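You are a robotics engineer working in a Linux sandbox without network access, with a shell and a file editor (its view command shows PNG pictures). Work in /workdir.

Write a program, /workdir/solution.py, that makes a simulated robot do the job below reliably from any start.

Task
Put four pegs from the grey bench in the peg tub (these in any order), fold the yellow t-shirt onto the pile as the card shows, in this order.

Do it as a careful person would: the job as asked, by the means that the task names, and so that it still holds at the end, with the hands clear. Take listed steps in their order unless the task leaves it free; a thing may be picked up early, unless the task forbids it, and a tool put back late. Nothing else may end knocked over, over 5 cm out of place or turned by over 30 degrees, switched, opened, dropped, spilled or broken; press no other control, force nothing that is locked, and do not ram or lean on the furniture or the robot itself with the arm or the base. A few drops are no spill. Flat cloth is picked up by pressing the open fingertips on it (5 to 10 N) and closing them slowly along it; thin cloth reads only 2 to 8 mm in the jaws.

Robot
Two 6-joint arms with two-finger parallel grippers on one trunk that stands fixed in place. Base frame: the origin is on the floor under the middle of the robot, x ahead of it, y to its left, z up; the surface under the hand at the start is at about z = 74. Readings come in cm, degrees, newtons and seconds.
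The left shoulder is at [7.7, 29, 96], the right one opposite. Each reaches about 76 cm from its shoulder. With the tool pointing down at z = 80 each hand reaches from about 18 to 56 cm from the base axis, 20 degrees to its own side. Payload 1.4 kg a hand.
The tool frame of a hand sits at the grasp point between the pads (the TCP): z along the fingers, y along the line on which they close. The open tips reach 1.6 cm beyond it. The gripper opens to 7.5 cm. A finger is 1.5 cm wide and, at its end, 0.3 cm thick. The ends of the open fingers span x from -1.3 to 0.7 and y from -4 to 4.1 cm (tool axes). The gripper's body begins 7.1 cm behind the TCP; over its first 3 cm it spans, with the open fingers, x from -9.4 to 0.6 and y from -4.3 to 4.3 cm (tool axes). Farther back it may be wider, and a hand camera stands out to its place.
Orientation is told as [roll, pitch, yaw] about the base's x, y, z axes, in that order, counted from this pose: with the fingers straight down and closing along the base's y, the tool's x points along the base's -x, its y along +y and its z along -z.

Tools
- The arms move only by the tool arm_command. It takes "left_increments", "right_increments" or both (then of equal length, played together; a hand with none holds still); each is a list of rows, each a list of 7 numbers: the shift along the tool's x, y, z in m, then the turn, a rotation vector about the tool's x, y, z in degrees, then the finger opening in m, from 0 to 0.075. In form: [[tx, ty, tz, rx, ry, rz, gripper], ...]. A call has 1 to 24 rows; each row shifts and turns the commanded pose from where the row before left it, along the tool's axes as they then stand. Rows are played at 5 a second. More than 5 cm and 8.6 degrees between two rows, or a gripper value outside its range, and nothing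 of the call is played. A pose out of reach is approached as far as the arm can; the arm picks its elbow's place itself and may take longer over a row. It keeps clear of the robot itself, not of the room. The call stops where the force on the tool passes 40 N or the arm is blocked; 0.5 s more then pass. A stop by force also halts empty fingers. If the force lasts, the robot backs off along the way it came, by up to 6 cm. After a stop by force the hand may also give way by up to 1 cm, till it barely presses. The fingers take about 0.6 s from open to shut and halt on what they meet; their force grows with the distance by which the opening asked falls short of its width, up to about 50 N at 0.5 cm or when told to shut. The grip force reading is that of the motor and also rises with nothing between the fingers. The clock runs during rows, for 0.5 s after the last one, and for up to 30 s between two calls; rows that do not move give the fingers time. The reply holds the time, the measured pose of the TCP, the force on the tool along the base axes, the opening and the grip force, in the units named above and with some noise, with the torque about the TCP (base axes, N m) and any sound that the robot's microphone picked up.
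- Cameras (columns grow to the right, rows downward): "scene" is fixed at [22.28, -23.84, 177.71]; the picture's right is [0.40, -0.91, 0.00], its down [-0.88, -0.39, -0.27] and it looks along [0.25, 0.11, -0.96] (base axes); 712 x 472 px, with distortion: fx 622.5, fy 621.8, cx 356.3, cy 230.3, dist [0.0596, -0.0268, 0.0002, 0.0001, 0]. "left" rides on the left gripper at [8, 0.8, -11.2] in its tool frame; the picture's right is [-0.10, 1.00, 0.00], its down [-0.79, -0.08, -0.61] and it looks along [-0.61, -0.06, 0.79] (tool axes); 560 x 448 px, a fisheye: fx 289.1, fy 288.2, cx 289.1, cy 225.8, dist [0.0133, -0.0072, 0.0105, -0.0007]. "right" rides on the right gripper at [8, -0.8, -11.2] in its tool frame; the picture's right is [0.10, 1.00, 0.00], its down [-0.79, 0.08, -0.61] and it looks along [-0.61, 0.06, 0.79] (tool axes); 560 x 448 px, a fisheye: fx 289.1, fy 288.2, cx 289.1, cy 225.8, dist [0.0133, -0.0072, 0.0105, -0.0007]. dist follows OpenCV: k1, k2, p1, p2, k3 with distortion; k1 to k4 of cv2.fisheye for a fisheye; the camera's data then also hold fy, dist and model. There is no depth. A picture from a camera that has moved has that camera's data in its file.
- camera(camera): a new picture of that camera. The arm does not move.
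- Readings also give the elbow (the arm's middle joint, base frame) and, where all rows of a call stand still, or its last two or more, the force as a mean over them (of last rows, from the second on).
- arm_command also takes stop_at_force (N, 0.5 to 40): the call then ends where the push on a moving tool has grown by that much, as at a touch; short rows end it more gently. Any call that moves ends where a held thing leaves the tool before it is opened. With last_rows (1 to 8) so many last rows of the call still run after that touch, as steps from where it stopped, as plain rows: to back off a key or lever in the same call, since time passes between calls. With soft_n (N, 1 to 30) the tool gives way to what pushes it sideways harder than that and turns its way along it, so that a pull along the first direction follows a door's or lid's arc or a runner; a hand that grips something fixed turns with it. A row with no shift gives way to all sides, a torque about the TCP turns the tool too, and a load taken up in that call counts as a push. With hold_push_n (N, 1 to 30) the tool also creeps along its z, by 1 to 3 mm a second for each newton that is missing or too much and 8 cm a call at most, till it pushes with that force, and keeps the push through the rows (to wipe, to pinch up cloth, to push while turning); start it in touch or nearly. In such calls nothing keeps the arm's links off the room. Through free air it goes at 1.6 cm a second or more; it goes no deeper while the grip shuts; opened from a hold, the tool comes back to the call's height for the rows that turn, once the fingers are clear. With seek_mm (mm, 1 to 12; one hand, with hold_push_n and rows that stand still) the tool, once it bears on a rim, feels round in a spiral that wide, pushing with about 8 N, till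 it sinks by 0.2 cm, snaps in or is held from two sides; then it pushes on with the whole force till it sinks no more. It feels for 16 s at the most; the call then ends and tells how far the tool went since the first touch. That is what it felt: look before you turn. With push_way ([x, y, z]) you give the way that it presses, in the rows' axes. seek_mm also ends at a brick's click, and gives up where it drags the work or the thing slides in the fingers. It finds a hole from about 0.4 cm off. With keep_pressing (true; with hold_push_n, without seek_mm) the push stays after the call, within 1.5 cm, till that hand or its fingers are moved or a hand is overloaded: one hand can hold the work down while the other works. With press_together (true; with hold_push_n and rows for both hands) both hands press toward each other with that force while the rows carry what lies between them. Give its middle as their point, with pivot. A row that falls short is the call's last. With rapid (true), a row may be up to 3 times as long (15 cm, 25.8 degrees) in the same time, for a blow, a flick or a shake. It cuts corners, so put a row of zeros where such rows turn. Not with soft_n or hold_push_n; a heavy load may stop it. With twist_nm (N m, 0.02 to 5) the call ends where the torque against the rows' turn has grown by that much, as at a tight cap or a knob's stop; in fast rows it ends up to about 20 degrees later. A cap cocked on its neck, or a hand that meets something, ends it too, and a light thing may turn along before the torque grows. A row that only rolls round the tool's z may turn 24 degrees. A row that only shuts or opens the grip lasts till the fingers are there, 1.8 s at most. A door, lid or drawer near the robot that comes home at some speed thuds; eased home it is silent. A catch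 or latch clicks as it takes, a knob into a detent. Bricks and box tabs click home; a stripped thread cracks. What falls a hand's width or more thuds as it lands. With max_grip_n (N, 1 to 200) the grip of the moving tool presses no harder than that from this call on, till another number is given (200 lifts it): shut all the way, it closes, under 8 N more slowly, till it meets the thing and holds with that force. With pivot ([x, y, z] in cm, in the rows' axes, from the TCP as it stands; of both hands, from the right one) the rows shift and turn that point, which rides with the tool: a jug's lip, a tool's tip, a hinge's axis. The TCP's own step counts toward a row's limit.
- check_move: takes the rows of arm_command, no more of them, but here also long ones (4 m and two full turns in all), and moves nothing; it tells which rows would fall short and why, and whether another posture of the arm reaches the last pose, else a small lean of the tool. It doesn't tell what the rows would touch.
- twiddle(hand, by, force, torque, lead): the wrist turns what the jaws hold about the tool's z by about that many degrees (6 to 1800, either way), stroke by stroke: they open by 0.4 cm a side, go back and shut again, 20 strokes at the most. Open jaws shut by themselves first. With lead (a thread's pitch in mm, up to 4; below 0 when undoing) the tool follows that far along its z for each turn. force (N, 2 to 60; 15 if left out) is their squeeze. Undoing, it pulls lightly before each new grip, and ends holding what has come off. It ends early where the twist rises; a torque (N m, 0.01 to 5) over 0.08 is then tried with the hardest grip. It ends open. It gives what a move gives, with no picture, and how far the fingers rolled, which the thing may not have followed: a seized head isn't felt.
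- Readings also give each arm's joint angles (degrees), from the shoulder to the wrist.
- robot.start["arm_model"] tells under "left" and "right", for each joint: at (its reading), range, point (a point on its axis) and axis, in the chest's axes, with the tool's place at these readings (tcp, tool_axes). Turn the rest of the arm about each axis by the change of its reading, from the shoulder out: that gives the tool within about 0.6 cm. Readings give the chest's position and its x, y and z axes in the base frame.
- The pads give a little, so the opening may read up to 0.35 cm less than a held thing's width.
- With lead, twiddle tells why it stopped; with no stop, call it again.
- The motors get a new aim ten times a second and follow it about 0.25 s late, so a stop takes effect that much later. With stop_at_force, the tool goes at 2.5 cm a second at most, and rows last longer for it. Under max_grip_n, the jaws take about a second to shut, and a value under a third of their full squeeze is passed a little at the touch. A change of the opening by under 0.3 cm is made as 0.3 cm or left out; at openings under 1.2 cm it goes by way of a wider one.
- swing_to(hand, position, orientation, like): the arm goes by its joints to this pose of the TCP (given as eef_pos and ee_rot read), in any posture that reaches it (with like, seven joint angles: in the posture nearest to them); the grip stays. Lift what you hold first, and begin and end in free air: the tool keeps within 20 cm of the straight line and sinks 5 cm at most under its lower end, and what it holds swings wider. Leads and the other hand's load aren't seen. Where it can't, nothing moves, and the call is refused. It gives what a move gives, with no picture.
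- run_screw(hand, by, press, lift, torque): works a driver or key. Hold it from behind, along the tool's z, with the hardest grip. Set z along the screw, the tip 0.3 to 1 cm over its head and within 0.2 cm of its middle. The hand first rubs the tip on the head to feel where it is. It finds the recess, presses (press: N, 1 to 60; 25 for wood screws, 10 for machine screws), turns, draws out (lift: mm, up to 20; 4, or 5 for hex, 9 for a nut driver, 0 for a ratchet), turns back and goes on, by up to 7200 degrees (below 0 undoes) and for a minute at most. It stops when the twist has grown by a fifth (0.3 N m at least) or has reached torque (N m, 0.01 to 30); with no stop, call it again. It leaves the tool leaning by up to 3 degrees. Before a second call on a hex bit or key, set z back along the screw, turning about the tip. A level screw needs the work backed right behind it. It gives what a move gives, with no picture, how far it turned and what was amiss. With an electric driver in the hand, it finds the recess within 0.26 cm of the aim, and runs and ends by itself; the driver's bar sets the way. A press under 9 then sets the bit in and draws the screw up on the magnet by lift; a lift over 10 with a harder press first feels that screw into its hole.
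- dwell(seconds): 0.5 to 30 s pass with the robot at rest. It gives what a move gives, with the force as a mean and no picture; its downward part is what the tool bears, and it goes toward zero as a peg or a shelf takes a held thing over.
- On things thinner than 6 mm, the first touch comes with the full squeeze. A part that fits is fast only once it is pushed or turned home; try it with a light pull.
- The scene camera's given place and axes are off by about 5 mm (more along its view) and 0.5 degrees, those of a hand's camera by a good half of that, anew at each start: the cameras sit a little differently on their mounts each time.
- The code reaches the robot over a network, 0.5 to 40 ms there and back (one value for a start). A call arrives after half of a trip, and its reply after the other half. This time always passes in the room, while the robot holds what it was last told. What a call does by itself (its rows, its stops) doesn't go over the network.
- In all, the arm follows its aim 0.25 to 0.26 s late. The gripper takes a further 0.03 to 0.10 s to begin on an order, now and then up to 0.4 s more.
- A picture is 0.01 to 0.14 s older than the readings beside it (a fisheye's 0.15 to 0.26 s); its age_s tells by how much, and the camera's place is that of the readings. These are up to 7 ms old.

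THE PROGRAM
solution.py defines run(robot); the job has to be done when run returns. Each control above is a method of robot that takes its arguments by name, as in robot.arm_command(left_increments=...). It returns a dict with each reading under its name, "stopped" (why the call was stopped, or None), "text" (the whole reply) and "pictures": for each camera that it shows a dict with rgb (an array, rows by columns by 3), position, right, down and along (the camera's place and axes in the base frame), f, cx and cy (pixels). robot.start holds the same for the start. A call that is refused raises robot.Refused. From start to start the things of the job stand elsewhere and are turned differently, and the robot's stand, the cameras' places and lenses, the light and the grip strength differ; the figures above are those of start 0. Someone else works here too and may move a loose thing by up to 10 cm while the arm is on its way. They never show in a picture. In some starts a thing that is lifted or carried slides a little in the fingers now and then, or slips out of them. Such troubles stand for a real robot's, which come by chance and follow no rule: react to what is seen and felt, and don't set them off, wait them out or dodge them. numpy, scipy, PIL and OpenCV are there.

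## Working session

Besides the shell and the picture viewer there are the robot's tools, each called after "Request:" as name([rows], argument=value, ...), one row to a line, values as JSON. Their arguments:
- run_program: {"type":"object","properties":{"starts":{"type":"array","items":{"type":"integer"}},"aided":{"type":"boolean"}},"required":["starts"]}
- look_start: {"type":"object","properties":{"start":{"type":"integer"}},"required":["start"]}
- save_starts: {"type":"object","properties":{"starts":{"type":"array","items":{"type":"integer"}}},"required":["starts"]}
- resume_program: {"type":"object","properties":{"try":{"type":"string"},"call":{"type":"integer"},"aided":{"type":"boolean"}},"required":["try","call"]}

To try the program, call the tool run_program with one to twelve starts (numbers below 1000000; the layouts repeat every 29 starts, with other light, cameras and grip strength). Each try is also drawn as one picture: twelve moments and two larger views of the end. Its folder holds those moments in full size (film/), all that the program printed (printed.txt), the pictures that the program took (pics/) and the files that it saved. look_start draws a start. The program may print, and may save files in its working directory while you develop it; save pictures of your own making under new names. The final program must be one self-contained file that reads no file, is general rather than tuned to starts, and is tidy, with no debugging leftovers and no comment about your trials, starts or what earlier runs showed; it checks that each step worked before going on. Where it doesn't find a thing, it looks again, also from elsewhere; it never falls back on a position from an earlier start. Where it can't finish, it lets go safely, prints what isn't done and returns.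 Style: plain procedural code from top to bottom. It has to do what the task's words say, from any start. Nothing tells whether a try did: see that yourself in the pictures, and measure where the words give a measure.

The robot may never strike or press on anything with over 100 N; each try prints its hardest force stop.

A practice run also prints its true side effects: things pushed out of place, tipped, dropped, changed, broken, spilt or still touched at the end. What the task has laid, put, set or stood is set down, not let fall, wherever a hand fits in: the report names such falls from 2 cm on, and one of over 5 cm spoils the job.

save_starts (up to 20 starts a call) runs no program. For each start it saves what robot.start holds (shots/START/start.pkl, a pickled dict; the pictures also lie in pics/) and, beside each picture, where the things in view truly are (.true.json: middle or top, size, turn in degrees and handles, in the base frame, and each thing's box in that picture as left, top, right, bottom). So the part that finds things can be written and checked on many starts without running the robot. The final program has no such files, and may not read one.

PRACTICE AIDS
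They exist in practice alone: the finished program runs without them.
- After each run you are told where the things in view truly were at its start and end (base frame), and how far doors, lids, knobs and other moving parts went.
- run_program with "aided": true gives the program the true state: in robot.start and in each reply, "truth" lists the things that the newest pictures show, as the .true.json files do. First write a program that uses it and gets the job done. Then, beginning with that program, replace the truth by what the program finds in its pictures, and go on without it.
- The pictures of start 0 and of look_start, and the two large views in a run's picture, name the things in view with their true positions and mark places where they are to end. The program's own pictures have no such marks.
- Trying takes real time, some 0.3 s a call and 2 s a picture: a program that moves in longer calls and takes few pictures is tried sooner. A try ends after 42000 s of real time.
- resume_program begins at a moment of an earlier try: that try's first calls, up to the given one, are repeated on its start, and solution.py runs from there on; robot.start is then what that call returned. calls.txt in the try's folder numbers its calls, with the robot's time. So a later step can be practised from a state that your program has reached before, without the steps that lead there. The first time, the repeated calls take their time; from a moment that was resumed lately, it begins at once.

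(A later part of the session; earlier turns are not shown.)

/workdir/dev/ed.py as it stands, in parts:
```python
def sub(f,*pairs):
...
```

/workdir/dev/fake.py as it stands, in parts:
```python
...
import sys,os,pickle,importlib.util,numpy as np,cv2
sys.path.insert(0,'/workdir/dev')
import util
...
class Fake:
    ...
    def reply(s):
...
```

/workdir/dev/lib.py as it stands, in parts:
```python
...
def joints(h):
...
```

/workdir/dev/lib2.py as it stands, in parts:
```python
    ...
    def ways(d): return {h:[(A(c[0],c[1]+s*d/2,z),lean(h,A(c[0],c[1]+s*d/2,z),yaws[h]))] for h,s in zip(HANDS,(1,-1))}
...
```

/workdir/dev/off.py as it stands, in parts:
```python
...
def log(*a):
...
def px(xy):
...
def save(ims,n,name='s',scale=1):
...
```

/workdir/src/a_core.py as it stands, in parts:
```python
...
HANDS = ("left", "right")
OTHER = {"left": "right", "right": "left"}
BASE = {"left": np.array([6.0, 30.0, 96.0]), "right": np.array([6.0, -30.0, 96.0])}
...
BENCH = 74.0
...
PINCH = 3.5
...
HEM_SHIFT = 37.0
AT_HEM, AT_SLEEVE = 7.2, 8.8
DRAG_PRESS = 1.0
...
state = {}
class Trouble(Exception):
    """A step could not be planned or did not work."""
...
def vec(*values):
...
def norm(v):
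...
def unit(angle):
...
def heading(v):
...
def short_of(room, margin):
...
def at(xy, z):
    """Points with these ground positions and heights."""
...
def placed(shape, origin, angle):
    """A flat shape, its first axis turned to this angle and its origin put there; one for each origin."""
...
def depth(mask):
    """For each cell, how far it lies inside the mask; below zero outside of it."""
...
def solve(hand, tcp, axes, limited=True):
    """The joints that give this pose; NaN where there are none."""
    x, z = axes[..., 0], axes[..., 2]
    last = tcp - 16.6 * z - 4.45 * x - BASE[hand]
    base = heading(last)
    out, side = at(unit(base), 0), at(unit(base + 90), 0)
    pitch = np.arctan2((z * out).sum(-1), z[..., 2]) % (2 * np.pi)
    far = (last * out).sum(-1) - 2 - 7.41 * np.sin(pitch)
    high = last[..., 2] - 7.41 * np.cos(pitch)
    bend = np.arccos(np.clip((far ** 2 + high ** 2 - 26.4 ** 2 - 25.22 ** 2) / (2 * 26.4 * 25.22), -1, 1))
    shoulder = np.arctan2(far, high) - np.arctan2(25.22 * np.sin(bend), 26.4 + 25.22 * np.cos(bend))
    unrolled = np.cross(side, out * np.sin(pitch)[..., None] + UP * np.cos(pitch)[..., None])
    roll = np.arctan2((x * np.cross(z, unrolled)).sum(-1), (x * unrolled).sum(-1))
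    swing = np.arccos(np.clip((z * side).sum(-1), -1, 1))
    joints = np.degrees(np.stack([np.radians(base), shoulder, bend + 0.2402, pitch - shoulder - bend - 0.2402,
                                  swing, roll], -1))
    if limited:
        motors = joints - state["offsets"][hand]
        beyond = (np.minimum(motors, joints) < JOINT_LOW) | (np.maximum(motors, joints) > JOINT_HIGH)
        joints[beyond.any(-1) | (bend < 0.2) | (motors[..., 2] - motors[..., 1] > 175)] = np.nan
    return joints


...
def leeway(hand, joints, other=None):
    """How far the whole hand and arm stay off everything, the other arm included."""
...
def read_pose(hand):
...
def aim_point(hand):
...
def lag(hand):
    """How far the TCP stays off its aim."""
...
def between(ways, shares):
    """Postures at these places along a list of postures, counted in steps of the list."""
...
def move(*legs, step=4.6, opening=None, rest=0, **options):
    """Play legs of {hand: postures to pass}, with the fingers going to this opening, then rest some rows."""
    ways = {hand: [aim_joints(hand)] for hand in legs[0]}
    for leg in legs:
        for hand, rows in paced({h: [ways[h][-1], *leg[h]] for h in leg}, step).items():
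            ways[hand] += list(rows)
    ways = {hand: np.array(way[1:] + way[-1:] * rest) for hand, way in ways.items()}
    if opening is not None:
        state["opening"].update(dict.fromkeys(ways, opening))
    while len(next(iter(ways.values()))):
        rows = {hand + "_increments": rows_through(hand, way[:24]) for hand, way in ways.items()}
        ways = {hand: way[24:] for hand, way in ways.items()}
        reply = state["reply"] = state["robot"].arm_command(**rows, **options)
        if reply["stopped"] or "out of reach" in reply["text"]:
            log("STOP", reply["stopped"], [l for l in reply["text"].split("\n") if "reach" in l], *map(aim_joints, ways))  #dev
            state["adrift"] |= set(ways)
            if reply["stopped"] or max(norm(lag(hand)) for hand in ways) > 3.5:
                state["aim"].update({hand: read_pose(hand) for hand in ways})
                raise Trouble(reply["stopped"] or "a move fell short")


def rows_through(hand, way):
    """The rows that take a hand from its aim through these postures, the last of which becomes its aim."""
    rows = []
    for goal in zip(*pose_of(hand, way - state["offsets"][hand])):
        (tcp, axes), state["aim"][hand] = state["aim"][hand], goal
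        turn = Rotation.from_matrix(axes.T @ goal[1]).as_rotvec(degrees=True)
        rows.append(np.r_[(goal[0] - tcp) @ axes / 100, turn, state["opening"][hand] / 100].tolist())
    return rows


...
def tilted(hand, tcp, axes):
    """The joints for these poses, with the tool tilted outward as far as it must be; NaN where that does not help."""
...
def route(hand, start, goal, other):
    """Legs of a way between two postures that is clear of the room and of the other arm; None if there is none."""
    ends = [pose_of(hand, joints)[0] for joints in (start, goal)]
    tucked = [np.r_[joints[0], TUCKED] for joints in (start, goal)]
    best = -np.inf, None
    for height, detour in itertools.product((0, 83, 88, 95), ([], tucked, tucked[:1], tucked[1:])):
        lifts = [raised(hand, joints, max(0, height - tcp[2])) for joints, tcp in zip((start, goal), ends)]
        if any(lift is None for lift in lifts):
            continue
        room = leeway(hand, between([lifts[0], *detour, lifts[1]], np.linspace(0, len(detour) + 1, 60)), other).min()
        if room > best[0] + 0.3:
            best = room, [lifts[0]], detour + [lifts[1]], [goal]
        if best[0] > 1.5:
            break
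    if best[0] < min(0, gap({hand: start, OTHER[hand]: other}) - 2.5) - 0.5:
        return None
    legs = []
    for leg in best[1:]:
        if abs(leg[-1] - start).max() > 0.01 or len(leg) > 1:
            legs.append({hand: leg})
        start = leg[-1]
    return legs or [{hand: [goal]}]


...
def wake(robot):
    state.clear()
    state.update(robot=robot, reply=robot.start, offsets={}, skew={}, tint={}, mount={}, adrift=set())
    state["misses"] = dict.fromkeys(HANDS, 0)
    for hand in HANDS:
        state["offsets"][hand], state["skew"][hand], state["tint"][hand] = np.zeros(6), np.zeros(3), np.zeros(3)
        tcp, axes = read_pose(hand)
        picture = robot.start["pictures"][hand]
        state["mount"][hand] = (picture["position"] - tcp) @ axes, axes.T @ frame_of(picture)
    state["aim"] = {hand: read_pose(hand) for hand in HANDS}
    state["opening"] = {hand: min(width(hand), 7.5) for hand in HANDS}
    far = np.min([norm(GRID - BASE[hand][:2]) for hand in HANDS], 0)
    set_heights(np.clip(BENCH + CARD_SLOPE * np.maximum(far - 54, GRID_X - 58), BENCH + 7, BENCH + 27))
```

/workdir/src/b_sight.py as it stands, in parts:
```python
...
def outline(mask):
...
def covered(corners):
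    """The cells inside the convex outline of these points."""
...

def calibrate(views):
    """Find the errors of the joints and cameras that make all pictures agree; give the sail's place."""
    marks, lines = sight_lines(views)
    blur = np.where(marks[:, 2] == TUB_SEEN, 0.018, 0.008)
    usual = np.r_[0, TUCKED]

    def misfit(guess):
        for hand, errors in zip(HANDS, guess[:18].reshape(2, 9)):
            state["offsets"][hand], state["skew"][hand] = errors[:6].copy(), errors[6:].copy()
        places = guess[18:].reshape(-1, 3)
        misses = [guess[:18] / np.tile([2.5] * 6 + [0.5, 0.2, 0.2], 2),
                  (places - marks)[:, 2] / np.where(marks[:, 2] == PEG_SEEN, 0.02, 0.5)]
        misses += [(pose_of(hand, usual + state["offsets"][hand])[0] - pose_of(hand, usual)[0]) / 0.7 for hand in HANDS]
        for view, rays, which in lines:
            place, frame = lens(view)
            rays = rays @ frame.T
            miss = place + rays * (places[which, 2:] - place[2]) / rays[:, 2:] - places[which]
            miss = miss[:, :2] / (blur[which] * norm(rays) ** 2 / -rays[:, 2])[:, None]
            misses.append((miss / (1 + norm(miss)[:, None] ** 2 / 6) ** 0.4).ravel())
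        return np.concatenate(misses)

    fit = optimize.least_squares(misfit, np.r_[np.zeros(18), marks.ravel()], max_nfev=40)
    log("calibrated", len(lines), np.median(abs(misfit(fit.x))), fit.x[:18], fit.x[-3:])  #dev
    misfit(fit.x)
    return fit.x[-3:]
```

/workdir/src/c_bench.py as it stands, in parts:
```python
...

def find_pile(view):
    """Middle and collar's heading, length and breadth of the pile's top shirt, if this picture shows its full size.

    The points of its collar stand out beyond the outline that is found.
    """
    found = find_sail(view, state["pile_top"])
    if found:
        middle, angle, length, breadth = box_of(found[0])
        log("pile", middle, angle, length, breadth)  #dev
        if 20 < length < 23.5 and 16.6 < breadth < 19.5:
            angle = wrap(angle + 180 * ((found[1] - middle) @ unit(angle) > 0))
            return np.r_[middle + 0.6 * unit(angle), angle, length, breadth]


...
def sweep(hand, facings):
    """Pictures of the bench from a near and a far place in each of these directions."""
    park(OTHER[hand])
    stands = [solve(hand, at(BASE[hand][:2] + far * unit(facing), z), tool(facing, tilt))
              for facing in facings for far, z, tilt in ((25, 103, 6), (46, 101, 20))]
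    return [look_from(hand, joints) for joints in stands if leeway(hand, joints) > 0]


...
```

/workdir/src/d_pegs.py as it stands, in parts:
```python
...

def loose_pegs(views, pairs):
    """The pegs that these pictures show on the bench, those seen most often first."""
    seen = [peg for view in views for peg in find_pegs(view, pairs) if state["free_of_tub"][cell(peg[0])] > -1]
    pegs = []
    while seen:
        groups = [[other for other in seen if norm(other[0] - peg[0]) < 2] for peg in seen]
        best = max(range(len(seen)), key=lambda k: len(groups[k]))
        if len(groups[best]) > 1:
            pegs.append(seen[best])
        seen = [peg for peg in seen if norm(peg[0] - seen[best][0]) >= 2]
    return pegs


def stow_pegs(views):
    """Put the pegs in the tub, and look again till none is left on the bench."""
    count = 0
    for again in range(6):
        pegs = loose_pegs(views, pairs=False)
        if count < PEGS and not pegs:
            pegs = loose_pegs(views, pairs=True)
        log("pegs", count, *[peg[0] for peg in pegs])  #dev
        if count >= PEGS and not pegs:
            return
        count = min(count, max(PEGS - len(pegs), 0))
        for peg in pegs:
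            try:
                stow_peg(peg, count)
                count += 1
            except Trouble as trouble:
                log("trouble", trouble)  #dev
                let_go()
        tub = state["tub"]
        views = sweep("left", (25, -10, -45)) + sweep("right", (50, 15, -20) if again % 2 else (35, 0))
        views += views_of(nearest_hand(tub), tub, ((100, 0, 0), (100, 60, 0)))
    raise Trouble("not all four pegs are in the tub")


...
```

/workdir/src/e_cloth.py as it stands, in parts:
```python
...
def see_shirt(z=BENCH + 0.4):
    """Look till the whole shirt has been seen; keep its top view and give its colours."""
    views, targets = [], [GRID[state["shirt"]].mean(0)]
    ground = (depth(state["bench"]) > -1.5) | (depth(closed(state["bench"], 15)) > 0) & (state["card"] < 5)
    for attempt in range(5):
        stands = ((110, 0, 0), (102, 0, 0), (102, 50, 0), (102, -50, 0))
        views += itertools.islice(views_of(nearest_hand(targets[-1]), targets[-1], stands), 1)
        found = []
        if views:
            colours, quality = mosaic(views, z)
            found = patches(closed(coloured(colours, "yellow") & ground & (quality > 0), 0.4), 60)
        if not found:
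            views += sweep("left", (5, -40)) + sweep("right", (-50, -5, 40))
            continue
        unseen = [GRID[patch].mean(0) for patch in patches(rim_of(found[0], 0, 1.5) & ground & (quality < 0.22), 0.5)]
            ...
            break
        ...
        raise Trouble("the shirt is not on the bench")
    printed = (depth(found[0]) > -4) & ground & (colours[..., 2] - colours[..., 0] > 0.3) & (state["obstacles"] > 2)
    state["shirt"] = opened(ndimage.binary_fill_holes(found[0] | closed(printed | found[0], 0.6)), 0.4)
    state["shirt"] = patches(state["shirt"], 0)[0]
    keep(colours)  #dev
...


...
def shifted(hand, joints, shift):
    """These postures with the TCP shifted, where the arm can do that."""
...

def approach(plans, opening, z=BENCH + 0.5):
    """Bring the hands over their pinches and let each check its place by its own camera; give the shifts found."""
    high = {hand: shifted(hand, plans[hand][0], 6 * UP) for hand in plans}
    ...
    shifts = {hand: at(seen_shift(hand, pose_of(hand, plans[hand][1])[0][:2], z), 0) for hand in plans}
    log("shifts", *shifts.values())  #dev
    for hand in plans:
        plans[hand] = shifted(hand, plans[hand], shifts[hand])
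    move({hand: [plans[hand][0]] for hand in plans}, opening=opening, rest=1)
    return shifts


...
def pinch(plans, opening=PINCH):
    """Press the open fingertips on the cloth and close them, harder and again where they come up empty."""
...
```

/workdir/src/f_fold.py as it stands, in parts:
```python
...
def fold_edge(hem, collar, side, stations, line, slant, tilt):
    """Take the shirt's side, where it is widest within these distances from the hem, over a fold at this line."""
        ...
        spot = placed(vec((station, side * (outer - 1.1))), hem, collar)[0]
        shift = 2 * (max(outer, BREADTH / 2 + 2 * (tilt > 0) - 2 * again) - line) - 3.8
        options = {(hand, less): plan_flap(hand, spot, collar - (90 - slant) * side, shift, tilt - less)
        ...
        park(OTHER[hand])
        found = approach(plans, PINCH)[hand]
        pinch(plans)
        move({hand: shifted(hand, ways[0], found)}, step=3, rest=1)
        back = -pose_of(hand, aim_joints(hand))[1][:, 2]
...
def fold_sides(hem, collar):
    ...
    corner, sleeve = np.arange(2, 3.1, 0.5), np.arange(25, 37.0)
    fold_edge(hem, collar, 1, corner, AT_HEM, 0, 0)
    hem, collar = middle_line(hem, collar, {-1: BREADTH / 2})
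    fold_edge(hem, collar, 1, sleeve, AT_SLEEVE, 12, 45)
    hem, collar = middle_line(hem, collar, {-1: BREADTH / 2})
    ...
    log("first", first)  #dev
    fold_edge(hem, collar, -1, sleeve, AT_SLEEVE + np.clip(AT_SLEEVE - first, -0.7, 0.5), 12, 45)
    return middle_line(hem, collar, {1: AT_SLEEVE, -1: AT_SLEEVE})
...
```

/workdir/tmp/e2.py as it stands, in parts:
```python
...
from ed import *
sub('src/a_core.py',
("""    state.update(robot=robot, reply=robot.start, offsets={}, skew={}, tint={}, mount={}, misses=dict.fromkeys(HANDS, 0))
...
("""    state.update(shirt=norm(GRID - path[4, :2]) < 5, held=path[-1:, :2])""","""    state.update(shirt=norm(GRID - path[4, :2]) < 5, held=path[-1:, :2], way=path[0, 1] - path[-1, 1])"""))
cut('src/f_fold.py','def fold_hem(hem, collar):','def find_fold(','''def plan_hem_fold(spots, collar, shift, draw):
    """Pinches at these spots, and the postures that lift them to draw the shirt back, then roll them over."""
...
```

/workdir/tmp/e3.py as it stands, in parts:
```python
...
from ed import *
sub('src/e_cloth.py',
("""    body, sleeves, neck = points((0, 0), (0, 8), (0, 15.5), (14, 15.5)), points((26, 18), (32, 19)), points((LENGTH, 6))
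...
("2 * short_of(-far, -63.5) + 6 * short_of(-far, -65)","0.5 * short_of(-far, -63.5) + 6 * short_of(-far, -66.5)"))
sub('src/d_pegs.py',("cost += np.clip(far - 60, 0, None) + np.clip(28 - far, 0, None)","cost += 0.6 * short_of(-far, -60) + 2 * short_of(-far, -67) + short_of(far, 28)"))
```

```bash
cd /workdir && cat dev/r4.py dev/ed.py | head -60; cat dev/stk.py; python3 dev/stk.py 036 176 179 181 183 184 192 196 202 2>&1 | cut -c1-230 | grep -v -i "push" | head -50
```

```text
from maps import *
import off
QUIET[0]=1
def slide(goals,costs):
    room = np.minimum(state["free_of_tub"], -depth(state["shirt"]))[cell(np.linspace(state["tub"], goals, 12, axis=1))]
    clear = room.min(1) > min(room[0, 0], TUB_RADIUS + 1) - 1
    options = [(costs[k] + 0.1 * far, hand, goals[k]) for k in np.flatnonzero(clear) for hand in HANDS for far in [max(norm(place - BASE[hand][:2]) for place in (goals[k], state["tub"]))] if far < 71]
    for _, hand, goal in sorted(options, key=lambda option: option[0])[:40]:
        if plan_slide(hand, goal) is not None: state['tub']=goal; map_things(); return
    raise Trouble('no way')
off.slide_tub=slide
def prep(k):
    layout(k); state['pile_home']=state['pile'].copy()
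    state['spread']=hem,collar=plan_spread(); clear_tub_from(work_area(hem,collar)); state['heap']=0; map_things(); return hem,collar
if __name__=='__main__':
  np.set_printoptions(precision=1,suppress=True,linewidth=200)
  for k in map(int,sys.argv[1:]):
    hem,collar=prep(k)
    m,tr=plan_hem_lay(); P=hold_points(m,tr,26)
    print(k,hem,collar,state['tub'])
    for h in HANDS:
        for mg in (0.3,-.7):
            J=postures(h,P[h],0*P[h][:,0]+wrap(tr,180),mg); print(h,mg,P[h][-1],norm(P[h][-1,:2]-BASE[h][:2]).round(),np.isnan(J[:,0])*1)
    draw=np.clip(max(24.5-(hem+38.4*unit(collar))[0], LENGTH-4-brink_from(hem,collar)),0,9)
    fold=hem+(20-draw)*unit(collar); state['shirt']=covered(placed(rect(22,19)+(11,0),fold,collar)); print('fold',fold)
    for a in (-20,0,20,40):
        print(a); 
        for x in range(62,30,-4): print(x,''.join('#' if plan_turn(fold,collar,BENCH,np.r_[x,y,a,21,17.3]) else '.' for y in range(-4,-42,-4)))
def sub(f,*pairs):
    if isinstance(pairs[0],str): pairs=[pairs]
    f='/workdir/'+f; s=open(f).read()
    for a,b in pairs:
        assert s.count(a)==1,(f,a,s.count(a)); s=s.replace(a,b)
    open(f,'w').write(s)
def cut(f,a,b,new):
    f='/workdir/'+f; s=open(f).read(); i=s.index(a); j=s.index(b,i+1) if b else len(s); open(f,'w').write(s[:i]+new+s[j:])
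"""stk.py run starts: the stack in the green shirt's frame, from the truth"""
from off import *
np.set_printoptions(precision=1,suppress=True,linewidth=220)
run=sys.argv[1]
for st in sys.argv[2:]:
    d=f'runs/{run}_start{st}'; L=open(d+'/log.txt').read().split('\n'); n=0; print('==',st); first=True
    for l in L:
        m=re.match(r'\S+ seen (\d+)',l)
        if m: n=int(m[1])
        if re.match(r'\S+ (laid|pushed|dragged|dock|off|pile now|STOP)',l) and (n and 'STOP' not in l or not first): print('   ',re.sub(r'(\.\d)\d+',r'\1',l)[:170])
        m=re.match(r'\S+ (stack|slid) (.*)',l)
        if m and "'gree'" in l and "'blue'" in l:
            first=False
            T=eval('['+m[2].replace(') (','),(')+']'); g=T[0]; b=T[1]; a=g[2]+90; F=np.stack([unit(a),unit(a+90)],1); loc=lambda p:(np.array(p)[...,:2]-g[1][:2])@F
            s=f'  {m[1]} g{g[1][:2]} {a:.0f} blue{loc(b[1])} {b[2]-g[2]:.0f}'
            if m[1]=='stack':
                im,mask,t,call=pickle.loads(zlib.decompress(open(f'{d}/top{n:02d}.pkl','rb').read()))
                s+=f" c{loc(t['centre'])} N{loc(t['neck'])}z{t['neck'][2]} top{t['top_z']} "+' '.join(str(p) for p in loc(t['corners']))
            print(s)
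== 176
== 179
    509:799/2590 dock [44.2,-29.8] 5.0 31.2
    513:808/2599 dragged right [47.8,-59.8] [-1.9,15.9] [1.6,-2.0,1.0]
  slid g[48.7, -44.5] 5 blue[ 0.1 -0.6] -3
    521:818/2612 dragged right [47.6,-45.3] [-3.3,15.6] [0.6,-1.9,0.9]
  slid g[45.3, -30.6] 7 blue[ 0.1 -0.5] -2
    540:848/2870 laid [0.6,-0.2,1.1] [-0.0,-0.4,-0.0] 0.8 0.4
  stack g[44.2, -30.7] 10 blue[ 0.2 -0.2] -3 c[0.9 0.9] N[12.2 -0.6]z76.0 top82.4 [ 11.2 -11. ] [11.1  9.4] [-8.6  8.1] [-9.5 -6.5]
    551:864/2927 off [-0.6,-0.4,7.0,-1.1,2.9] True
    567:890/3187 laid [0.1,-0.1,0.4] [0.3,-0.3,0.1] 0.5 0.4
  stack g[44.2, -30.7] 10 blue[ 0.2 -0.2] -3 c[2.5 1.1] N[12.7 -1.2]z76.4 top82.5 [15.5  3.3] [-5.7 10.2] [-9.2 -4.8] [ 10.1 -11.3]
    578:906/3229 off [1.1,1.2,-10.4,0.1,2.1] False
    593:932/3472 laid [0.2,-0.2,0.7] [0.2,-0.1,-0.0] 0.4 0.4
  stack g[44.2, -30.7] 10 blue[ 0.1 -0.3] -3 c[1.3 0.8] N[11.6  1.1]z77.9 top82.6 [ 10.1 -10.5] [12.1  7.5] [-8.5  8.5] [-8.9 -7.5]
    604:948/3542 off [0.1,0.5,1.4,0.1,3.6] False
  stack g[44.4, -44.4] 0 blue[ 0.1 -0.4] 1 c[1.2 0.8] N[11.6  1. ]z77.8 top82.6 [12.4  7.8] [-8.4  8.5] [-8.9 -7.4] [ 10.2 -10.6]
    615:966/3607 pile now [42.2,-45.6,-1.4,21.2,17.8]
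  stack g[44.5, -58.6] -8 blue[-0.1 -0.9] 1 c[1.2 0.8] N[11.7  1. ]z77.8 top82.5 [12.4  7.9] [-8.5  8.5] [-9.  -7.4] [ 10.2 -10.6]
    626:985/3670 pile now [42.2,-59.9,-8.5,21.2,17.8]
  stack g[50.3, -59.3] -9 blue[-0. -1.] 1 c[1.2 0.8] N[11.7  1.1]z77.8 top82.5 [12.4  8. ] [-8.4  8.5] [-9.  -7.4] [ 10.2 -10.5]
    640:1001/3698 pile now [49.9,-61.0,-12.7,21.2,17.8]
== 181
    603:865/4226 dock [46.0,-23.8] -10.0 39.6
    607:877/4236 dragged right [33.8,-40.7] [9.3,13.0] [-0.7,-0.2,0.1]
  slid g[42.6, -28.3] -13 blue[-0.1 -1.2] -2
    618:888/4249 dragged right [42.2,-28.3] [4.9,5.9] [-0.9,-0.7,0.5]
  slid g[46.1, -23.6] -13 blue[-0.2 -1.2] -3
    638:920/4444 laid [0.3,0.1,0.2] [0.2,-0.2,0.2] 0.6 0.5
  stack g[46.1, -23.6] -13 blue[-0.2 -1.2] -3 c[-0.5 -0.2] N[11.2 -0.2]z78.3 top82.2 [11.5  8. ] [-10.2   8.4] [-10.4  -7.9] [  9.6 -10.3]
    649:936/4499 off [0.3,-0.6,-3.0,0.5,1.4] True
== 183
    788:1278/5315 dock [46.0,-24.2] -5.0 36.7
    793:1291/5328 dragged right [41.8,-59.7] [1.9,15.9] [0.2,-1.8,1.0]
  slid g[46.3, -43.9] -3 blue[-0.1 -1.2] -3
    802:1302/5341 dragged right [44.1,-45.4] [1.4,15.9] [-0.6,-1.5,0.8]
  slid g[46.1, -29.8] -4 blue[-0.1 -1.3] -3
    814:1315/5356 dragged right [44.5,-31.2] [1.9,8.7] [-0.9,-1.6,0.8]
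  slid g[46.7, -22.7] -4 blue[-0.1 -4.8] -3
    837:1349/5548 laid [0.6,-0.3,0.3] [0.2,-0.3,0.1] 0.6 0.4
  stack g[46.7, -22.7] -4 blue[-0.1 -4.8] -3 c[-0.   0.6] N[11.   3.4]z78.3 top82.0 [10.4 -9.4] [ 9.6 10.4] [-10.4   8.8] [-9.1 -8.3]
    848:1366/5595 off [-0.1,-0.2,6.3,0.3,2.4] True
    862:1390/5797 laid [0.3,-0.3,0.1] [0.0,-0.0,0.0] 0.5 0.5
  stack g[46.7, -22.7] -4 blue[-0.1 -4.8] -3 c[0.1 1.6] N[10.6  3.6]z78.3 top81.4 [10.4 11.2] [-9.5 11. ] [-10.3  -6.7] [ 9.2 -9.8]
    873:1407/5864 off [0.2,1.0,-2.2,0.2,2.6] True
  stack g[45.9, -29.6] -4 blue[ 0.1 -0.4] -2 c[0.1 1.1] N[10.7  3.1]z78.3 top81.6 [10.3 10.6] [-9.3 10.5] [-10.3  -6.9] [  9.1 -10.3]
    886:1432/5915 pile now [44.6,-31.3,-9.1,20.7,17.6]
  stack g[44.4, -44.5] -5 blue[ 0.2 -0.4] -1 c[0.1 1.1] N[10.6  3.3]z78.3 top81.5 [10.1 10.9] [-9.4 10.4] [-10.1  -7.1] [  9.3 -10.1]
    897:1450/5960 pile now [40.5,-46.4,-6.1,20.7,17.6]
  stack g[45.0, -58.4] 8 blue[0.6 0.4] -2 c[0.2 1.1] N[10.7  3.1]z78.3 top81.5 [  9.2 -10.3] [10.3 10.7] [-9.3 10.5] [-10.3  -7. ]
```

```bash
cd /workdir && cat > dev/stk2.py <<'E'
from off import *
run=sys.argv[1]; ims=[]
for st in sys.argv[2:]:
    d=f'runs/{run}_start{st}'; L=open(d+'/log.txt').read().split('\n'); n=0
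    for l in L:
        m=re.match(r'\S+ seen (\d+)',l)
        if m: n=int(m[1])
        m=re.match(r'\S+ (stack) (.*)',l)
        if m and "'gree'" in l:
            T=eval('['+m[2].replace(') (','),(')+']'); g=T[0]
            im,mask,t,call=pickle.loads(zlib.decompress(open(f'{d}/top{n:02d}.pkl','rb').read())); im=im.copy()
            for p in px(outline(mask)): im[p[1],p[0]]=(255,0,0)
            cv2.polylines(im,[px(placed(vec((11.4,9.4),(11.4,-9.4),(-11.4,-9.4),(-11.4,9.4)),vec(*g[1][:2]),g[2]+90))],True,(0,0,255))
            c=px(vec(*g[1][:2])); im=np.pad(im,((100,100),(100,100),(0,0)))[c[1]+20:c[1]+180,c[0]+20:c[0]+180].copy()
            cv2.putText(im,f'{st}:{n}',(2,12),0,.4,(255,255,255)); ims.append(im)
save(ims,8)
E
python3 dev/stk2.py 036 179 183 192 202
```

```text
(no output)
```

View /workdir/tmp/s.png

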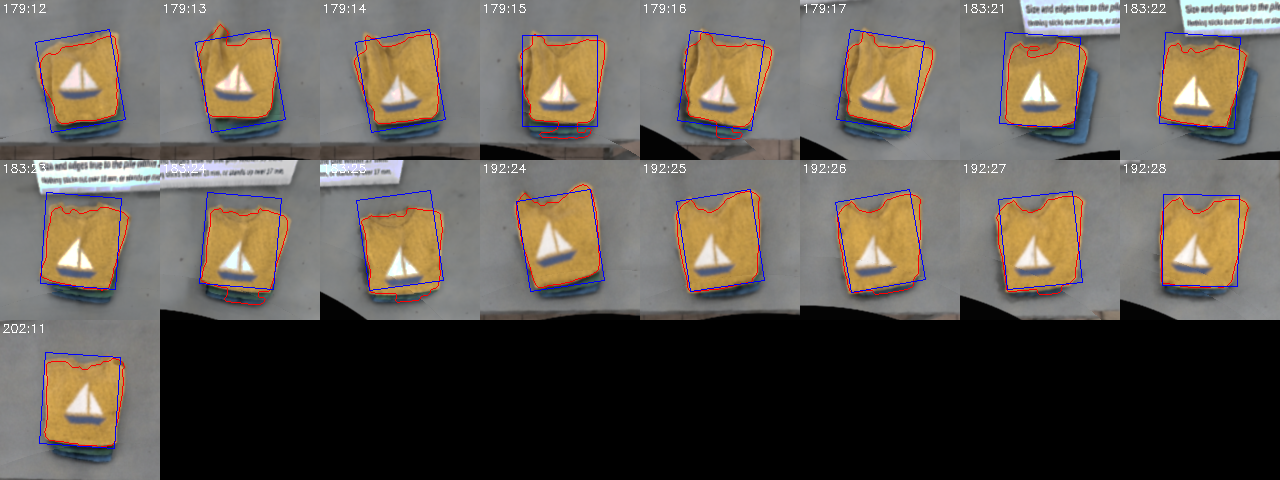

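```bash
cd /workdir && cat > dev/slv.py <<'E'
import sys,glob,re,numpy as np
np.set_printoptions(precision=1,suppress=True,linewidth=200)
R=[]
for run in sys.argv[1:]:
  for f in sorted(glob.glob(f'runs/{run}_start*/log.txt')):
    last=None
    for l in open(f):
        w=l.split()
        if len(w)<2: continue
        if w[1]=='flap': last=w
        if w[1]=='edges' and last:
            e=np.array(eval(w[2])); side=int(last[3]); st,outer,line,shift,tilt=map(float,last[4:9])
            R.append((st>20,side,outer,f.split('/')[1][-3:],st,line,shift,tilt,side*e[int(side>0)])); last=None
for r in sorted(R,key=lambda r:r[:3]): print(*r[1:])
E
python3 dev/slv.py 035 036 | awk '$4>20' | sort -k2,2n; python3 dev/slv.py 036 | awk '$4<20' | head -30; ls runs | tail -60 | tr '\n' ' '
```

```text
1 15.3 198 31.5 8.8 13.2 45.0 [5.5 6.  6.2 6.2 6.2 6.8 7.2]
1 16.4 176 31.5 8.8 13.2 45.0 [6.2 7.2 7.5 7.5 7.8 7.8 9.8]
1 16.4 183 30.5 8.8 13.2 45.0 [7.  7.8 8.  8.5 8.2 8.  8. ]
1 16.5 192 33.5 8.8 13.2 45.0 [5.2 6.2 7.2 7.8 8.  7.8 7.2]
-1 16.7 196 30.0 9.1 12.6 45.0 [6.8 6.8 7.5 7.8 8.  8.5 9.5]
1 16.8 196 31.5 8.8 13.2 45.0 [4.8 5.5 6.2 7.2 8.  9.  9.2]
1 16.9 198 31.0 8.8 13.2 45.0 [4.5 5.5 6.5 6.5 6.8 8.2 9. ]
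-1 17.4 202 31.0 9.3 12.4 45.0 [8.5 8.8 9.  9.5 9.  9.  9.8]
1 17.4 179 31.0 8.8 13.4 45.0 [6.  7.  7.8 8.  8.  8.5 8.2]
-1 17.7 184 31.5 8.1 15.3 22.5 [8.5 8.5 8.5 8.2 8.2 8.2 8.5]
-1 17.8 192 31.0 9.3 13.3 45.0 [8.  8.2 8.2 8.5 8.8 8.5 4.2]
-1 17.8 198 29.5 9.3 13.1 45.0 [6.8 7.  8.  9.  9.  8.8 9.2]
1 17.8 192 32.0 8.8 14.1 45.0 [5.5 6.2 7.  7.2 8.  8.8 8.8]
-1 18.0 195 27.0 8.7 14.7 45.0 [ 5.5  6.5  8.8  9.   9.2  9.2 10. ]
1 18.2 202 31.0 8.8 14.9 45.0 [5.2 6.  7.  7.5 7.8 8.5 8.8]
-1 18.3 177 31.0 8.4 16.2 45.0 [7.2 7.8 8.  8.  8.5 7.8 8. ]
-1 18.3 183 28.5 9.3 14.3 45.0 [7.2 8.  7.5 8.  8.2 9.  9.8]
-1 18.3 192 31.0 9.0 14.9 45.0 [ 6.2  6.8  8.2  8.8  8.8  8.8 -3.5]
1 18.4 184 31.0 8.8 15.4 22.5 [6.2 7.  7.8 8.8 9.  9.2 9.2]
-1 18.9 198 29.0 9.3 15.4 45.0 [7.2 6.8 7.2 8.2 8.5 9.2 9.2]
-1 19.0 179 29.5 9.3 15.6 45.0 [6.8 7.  7.8 7.8 8.5 9.  8.2]
1 19.5 195 29.0 8.8 17.6 45.0 [ 8.8  8.5  8.8  8.5  8.   9.2 10.5]
-1 20.2 177 29.0 8.6 19.5 45.0 [6.8 7.5 8.  8.  9.2 9.5 5.2]
1 20.2 181 29.5 8.8 18.9 45.0 [4.5 5.2 6.8 8.  8.5 8.2 9.2]
1 20.6 177 29.5 8.8 19.8 22.5 [ 6.2  7.2  7.8  9.   9.   8.8 10. ]
1 20.8 177 28.5 8.8 20.1 22.5 [ 7.   7.2  8.   8.2  8.2  9.2 10.2]
-1 21.0 181 29.5 9.3 19.6 45.0 [8.2 8.5 9.2 9.  9.  9.5 9.8]
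-1 14.4 195 2.5 7.2 12.4 0.0 [ 5.8  7.2 10.  16.2 18.  16.   9.8]
-1 14.8 192 2.5 7.2 12.4 0.0 [ 6.2  6.8  8.   9.5 14.2 18.2 -3.5]
-1 15.0 183 2.5 7.2 12.4 0.0 [ 7.   8.  10.  13.8 17.8 17.5 11.2]
-1 15.0 196 2.5 7.2 12.4 0.0 [ 6.8  6.8  7.5 11.  15.8 16.2 10.8]
-1 15.2 179 2.5 7.2 12.4 0.0 [ 7.   7.2  7.8  9.8 17.5 17.5  9.8]
-1 15.2 181 2.5 7.2 12.4 0.0 [ 8.2  8.2 10.5 13.8 19.5 20.2 11.8]
-1 15.2 198 2.5 7.2 12.4 0.0 [ 6.8  7.   7.8 10.8 15.8 16.2 10.2]
-1 15.5 177 2.5 7.2 12.8 0.0 [ 6.8  7.5  8.  10.  18.2 17.8  5.2]
-1 15.5 184 2.5 7.2 12.8 0.0 [ 8.5  8.8  9.2 11.2 16.5 18.   9.5]
-1 15.5 192 2.5 7.2 12.8 0.0 [ 8.   8.2  8.2 10.8 14.8 17.5  4.2]
-1 15.8 177 2.5 7.2 13.5 0.0 [ 7.2  7.8  8.2  9.8 16.8 18.2 11.5]
-1 15.8 198 2.5 7.2 13.3 0.0 [ 7.2  6.8  7.8 10.2 16.5 16.8 10.2]
-1 15.8 202 2.5 7.2 13.3 0.0 [ 8.5  8.8  9.   9.5 15.2 17.2 11. ]
1 14.2 198 2.5 7.2 12.4 0.0 [ 5.8  6.5  7.2  9.5 13.8 17.  11.2]
1 14.3 181 2.5 7.2 12.4 0.0 [ 6.   6.5  7.5 10.5 17.5 18.   9.8]
1 14.4 192 2.5 7.2 12.4 0.0 [ 6.5  7.5  8.2 10.  12.  16.5 11. ]
1 15.0 176 2.5 7.2 12.4 0.0 [ 6.8  7.8  8.  10.5 15.8 17.5 10.8]
1 15.0 192 2.5 7.2 12.4 0.0 [ 6.5  7.   8.2  9.8 14.8 18.   0. ]
1 15.2 177 2.5 7.2 12.4 0.0 [ 7.5  8.   8.8 10.  20.5 18.2 12. ]
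1 15.2 179 2.5 7.2 12.4 0.0 [ 7.2  7.8  8.5  9.5 15.2 17.8  0. ]
1 15.2 198 2.5 7.2 12.4 0.0 [ 7.   7.5  8.5 10.5 15.5 16.5  9. ]
1 15.5 177 2.5 7.2 12.8 0.0 [ 7.5  8.2 10.  11.5 18.2 18.5 10.8]
1 15.5 195 2.5 7.2 12.8 0.0 [ 7.8  8.   8.5  9.8 19.8 17.  11. ]
1 16.0 183 2.5 7.2 13.8 0.0 [ 6.8  7.5  8.2 10.8 17.5 17.  11.2]
1 16.0 196 2.5 7.2 13.8 0.0 [ 6.8  8.   9.2 11.  15.  17.  11. ]
1 16.2 184 2.5 7.2 14.3 0.0 [ 6.2  7.   8.8 11.2 17.2 16.5  4.5]
1 16.2 202 2.5 7.2 14.3 0.0 [ 6.5  7.2  8.   9.5 15.2 17.5  0. ]
030_start116 030_start117 030_start118 030_start121 030_start124 030_start127 030_start128 030_start129 030_start130 030_start133 030_start136 030_start144 031_start124 032_start124 033_start124 034_start145 034_start147 034_start150 034_start152 034_start155 034_start156 034_start157 034_start159 034_start164 034_start165 034_start169 034_start173 035_start147 036_start174 036_start176 036_start177 036_start179 036_start181 036_start183 036_start184 036_start192 036_start195 036_start196 036_start198 036_start202 037_start176 037_start177 037_start179 037_start181 037_start183 037_start184 037_start192 037_start195 037_start196 037_start198 037_start2 037_start31 038_start176 039_start176 040_start176 041_start118 041_start176 042_start176 042_start177 042_start179 
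```

```bash
cd /workdir && cp -r src tmp/src_036 && rm -f tmp/dock*.pkl && cat > tmp/e1.py <<'E'
import sys; sys.path.insert(0,'/workdir/dev')
from ed import *
sub('src/a_core.py',
('AT_HEM, AT_SLEEVE = 7.2, 8.8','AT_HEM, AT_SLEEVE = 7.6, 8.7'),
('''        joints[beyond.any(-1) | (bend < 0.2) | (motors[..., 2] - motors[..., 1] > 175)] = np.nan
''','''        stretched = (bend < 0.2) | (motors[..., 2] < state["straightest"][hand])
        joints[beyond.any(-1) | stretched | (motors[..., 2] - motors[..., 1] > 175)] = np.nan
'''),
('''            state["adrift"] |= set(ways)
            if reply["stopped"] or max(norm(lag(hand)) for hand in ways) > 3.5:
                state["aim"].update({hand: read_pose(hand) for hand in ways})
                raise Trouble(reply["stopped"] or "a move fell short")
''','''            state["adrift"] |= set(ways)
            if reply["stopped"] or max(norm(lag(hand)) for hand in ways) > 3.5:
                take_stock()
                raise Trouble(reply["stopped"] or "a move fell short")


def take_stock():
    """After a stop, go on from where the hands are. An arm near full stretch reads false forces, so keep it more bent."""
    for hand in HANDS:
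        state["aim"][hand] = read_pose(hand)
        elbow = solve(hand, *read_pose(hand), limited=False)[2]
        if elbow < 38:
            state["straightest"][hand] = max(state["straightest"][hand], elbow + 3)
    state["adrift"] = set(HANDS)
'''),
('''        room = leeway(hand, between([lifts[0], *detour, lifts[1]], np.linspace(0, len(detour) + 1, 60)), other).min()
''','''        rooms = leeway(hand, between([lifts[0], *detour, lifts[1]], np.linspace(0, len(detour) + 1, 60)), other)
        room = (rooms + short_of(leeway(hand, start, other), 0) * short_of(rooms[0], 0).clip(0, 1) * 0).min()
'''),
('''    state["misses"] = dict.fromkeys(HANDS, 0)
''','''    state.update(misses=dict.fromkeys(HANDS, 0), straightest=dict.fromkeys(HANDS, 25.0))
'''))
sub('src/a_core.py','''        room = (rooms + short_of(leeway(hand, start, other), 0) * short_of(rooms[0], 0).clip(0, 1) * 0).min()
''','''        room = (rooms + short_of(rooms[0], 0).clip(0, 6) * np.interp(np.arange(60), (8, 24), (1, 0))).min()
''')
sub('src/c_bench.py' if 'def calibrate' in open('/workdir/src/c_bench.py').read() else 'src/b_sight.py','''    misfit(fit.x)
    return fit.x[-3:]
''','''    misfit(fit.x)
    for hand in HANDS:
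        state["straightest"][hand] += 1.4 * np.clip(state["offsets"][hand][1:4].sum(), 0, 9)
    return fit.x[-3:]
''')
sub('src/c_bench.py','''    stands = [solve(hand, at(BASE''','''    stands = [tilted(hand, at(BASE''')
sub('src/d_pegs.py',
('''def loose_pegs(views, pairs):
    """The pegs that these pictures show on the bench, those seen most often first."""''','''def loose_pegs(views, pairs=False, times=2):
    """The pegs that these pictures show on the bench at least so many times, those seen most often first."""'''),
('if len(groups[best]) > 1:','if len(groups[best]) >= times:'),
('loose_pegs(views, pairs=False)\n','loose_pegs(views)\n'),
('pegs = loose_pegs(views, pairs=True)','pegs = loose_pegs(views, pairs=True) or loose_pegs(views, times=1)'))
sub('src/e_cloth.py',
('''    printed = (depth(found[0]) > -4) & ground & (colours[..., 2] - colours[..., 0] > 0.3) & (state["obstacles"] > 2)
''','''    printed = (depth(found[0]) > -4) & ground & (colours[..., 2] - colours[..., 0] > 0.3) & (state["obstacles"] > 2)
    printed &= depth(covered(outline(found[0]))) > -1.5 * (z < BENCH + 2)
'''),
('''def approach(plans, opening, z=BENCH + 0.5):
    """Bring the hands over their pinches and let each check its place by its own camera; give the shifts found."""''',
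'''def approach(plans, opening, z=BENCH + 0.5, apart=3.0):
    """Bring the hands over their pinches and let each check its place by its own camera; give the shifts found.

    Neither hand shifts away from the other by more than this.
    """'''),
('''    log("shifts", *shifts.values())  #dev
    for hand in plans:
''','''    log("shifts", *shifts.values())  #dev
    for hand in plans:
        away = at(unit(heading(aim_point(hand) - aim_point(OTHER[hand]))), 0)
        shifts[hand] -= away * max(shifts[hand] @ away - apart, 0)
'''))
sub('src/f_fold.py',
('BREADTH / 2 + 2 * (tilt > 0) - 2 * again','BREADTH / 2 + (tilt > 0) - 2 * again'),
('fold_edge(hem, collar, 1, corner, AT_HEM, 0, 0)','fold_edge(hem, collar, 1, corner, AT_HEM + 0.7, 0, 0)'),
('sleeve, AT_SLEEVE, 12, 45','sleeve, AT_SLEEVE, 7, 45'),
('-0.7, 0.5), 12, 45','-0.7, 0.5), 7, 45'),
('''    found = approach(plans, PINCH)
    pinch(plans)
    move({hand: shifted(hand, ways[hand]''','''    found = approach(plans, PINCH, apart=0.2)
    pinch(plans)
    move({hand: shifted(hand, ways[hand]'''))
sub('src/c_bench.py' if 'def find_pile' in open('/workdir/src/c_bench.py').read() else 'src/b_sight.py','middle + 0.6 * unit(angle)','middle + 0.3 * unit(angle)')
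E
python3 tmp/e1.py; grep -n "def calibrate\|def find_pile\|def sweep" src/*.py; cat dev/maps.py | head -40
```

```text
src/b_sight.py:235:def calibrate(views):
src/c_bench.py:22:def find_pile(view):
src/c_bench.py:49:def sweep(hand, facings):
from off import *
def layout(k,name='known'):
    st=87+k
    run=[r for r in ('029','028','027') if os.path.exists(f'/workdir/runs/{r}_start{st}/ck_{name}.pkl')][0]
    load_ck(run,st,name)
    f=f'/workdir/tmp/card{k}.pkl'
    if not os.path.exists(f):
        import off
        c,q=[a.astype(np.float32) for a in pickle.load(open(f'/workdir/tmp/mos{k}.pkl','rb'))]
        real=off.mosaic; off.mosaic=lambda v,z:(c,q); old=state['bench']; learn_bench(None); off.mosaic=real
        pickle.dump((state['card'].astype(np.float16),(state['bench']|old)&(state['card']==0)),open(f,'wb'))
    card,state['bench']=pickle.load(open(f,'rb')); state['card']=card.astype(float); state['home']=state['tub']; map_things()
def picture(k):
    im=np.zeros(GRID_X.shape+(3,),np.uint8); im[state['bench']]=110; im[state['card']>0]=220; im[state['shirt']]=(200,160,40)
    im[(state['obstacles']<0)&(state['card']==0)]=(40,140,80); im[norm(GRID-state['tub'])<TUB_RADIUS]=(200,30,30); im[on_plate(GRID)]=(30,30,90)
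    for h in HANDS: im[abs(norm(GRID-BASE[h][:2])-64)<.25]=(0,255,255)
    cv2.putText(im,str(k),(120,90),0,1.6,(255,255,255),3)
    return im
def poly(im,P,col,closed=True): cv2.polylines(im,[px(P)],closed,col,3)
def rect(a,b): return np.array([[a,b],[a,-b],[-a,-b],[-a,b]])/2
if __name__=='__main__':
    ims=[]
    for k in range(29):
        layout(k); ims.append(picture(k)[30:450,60:])
    save(ims,5,scale=.52)
```

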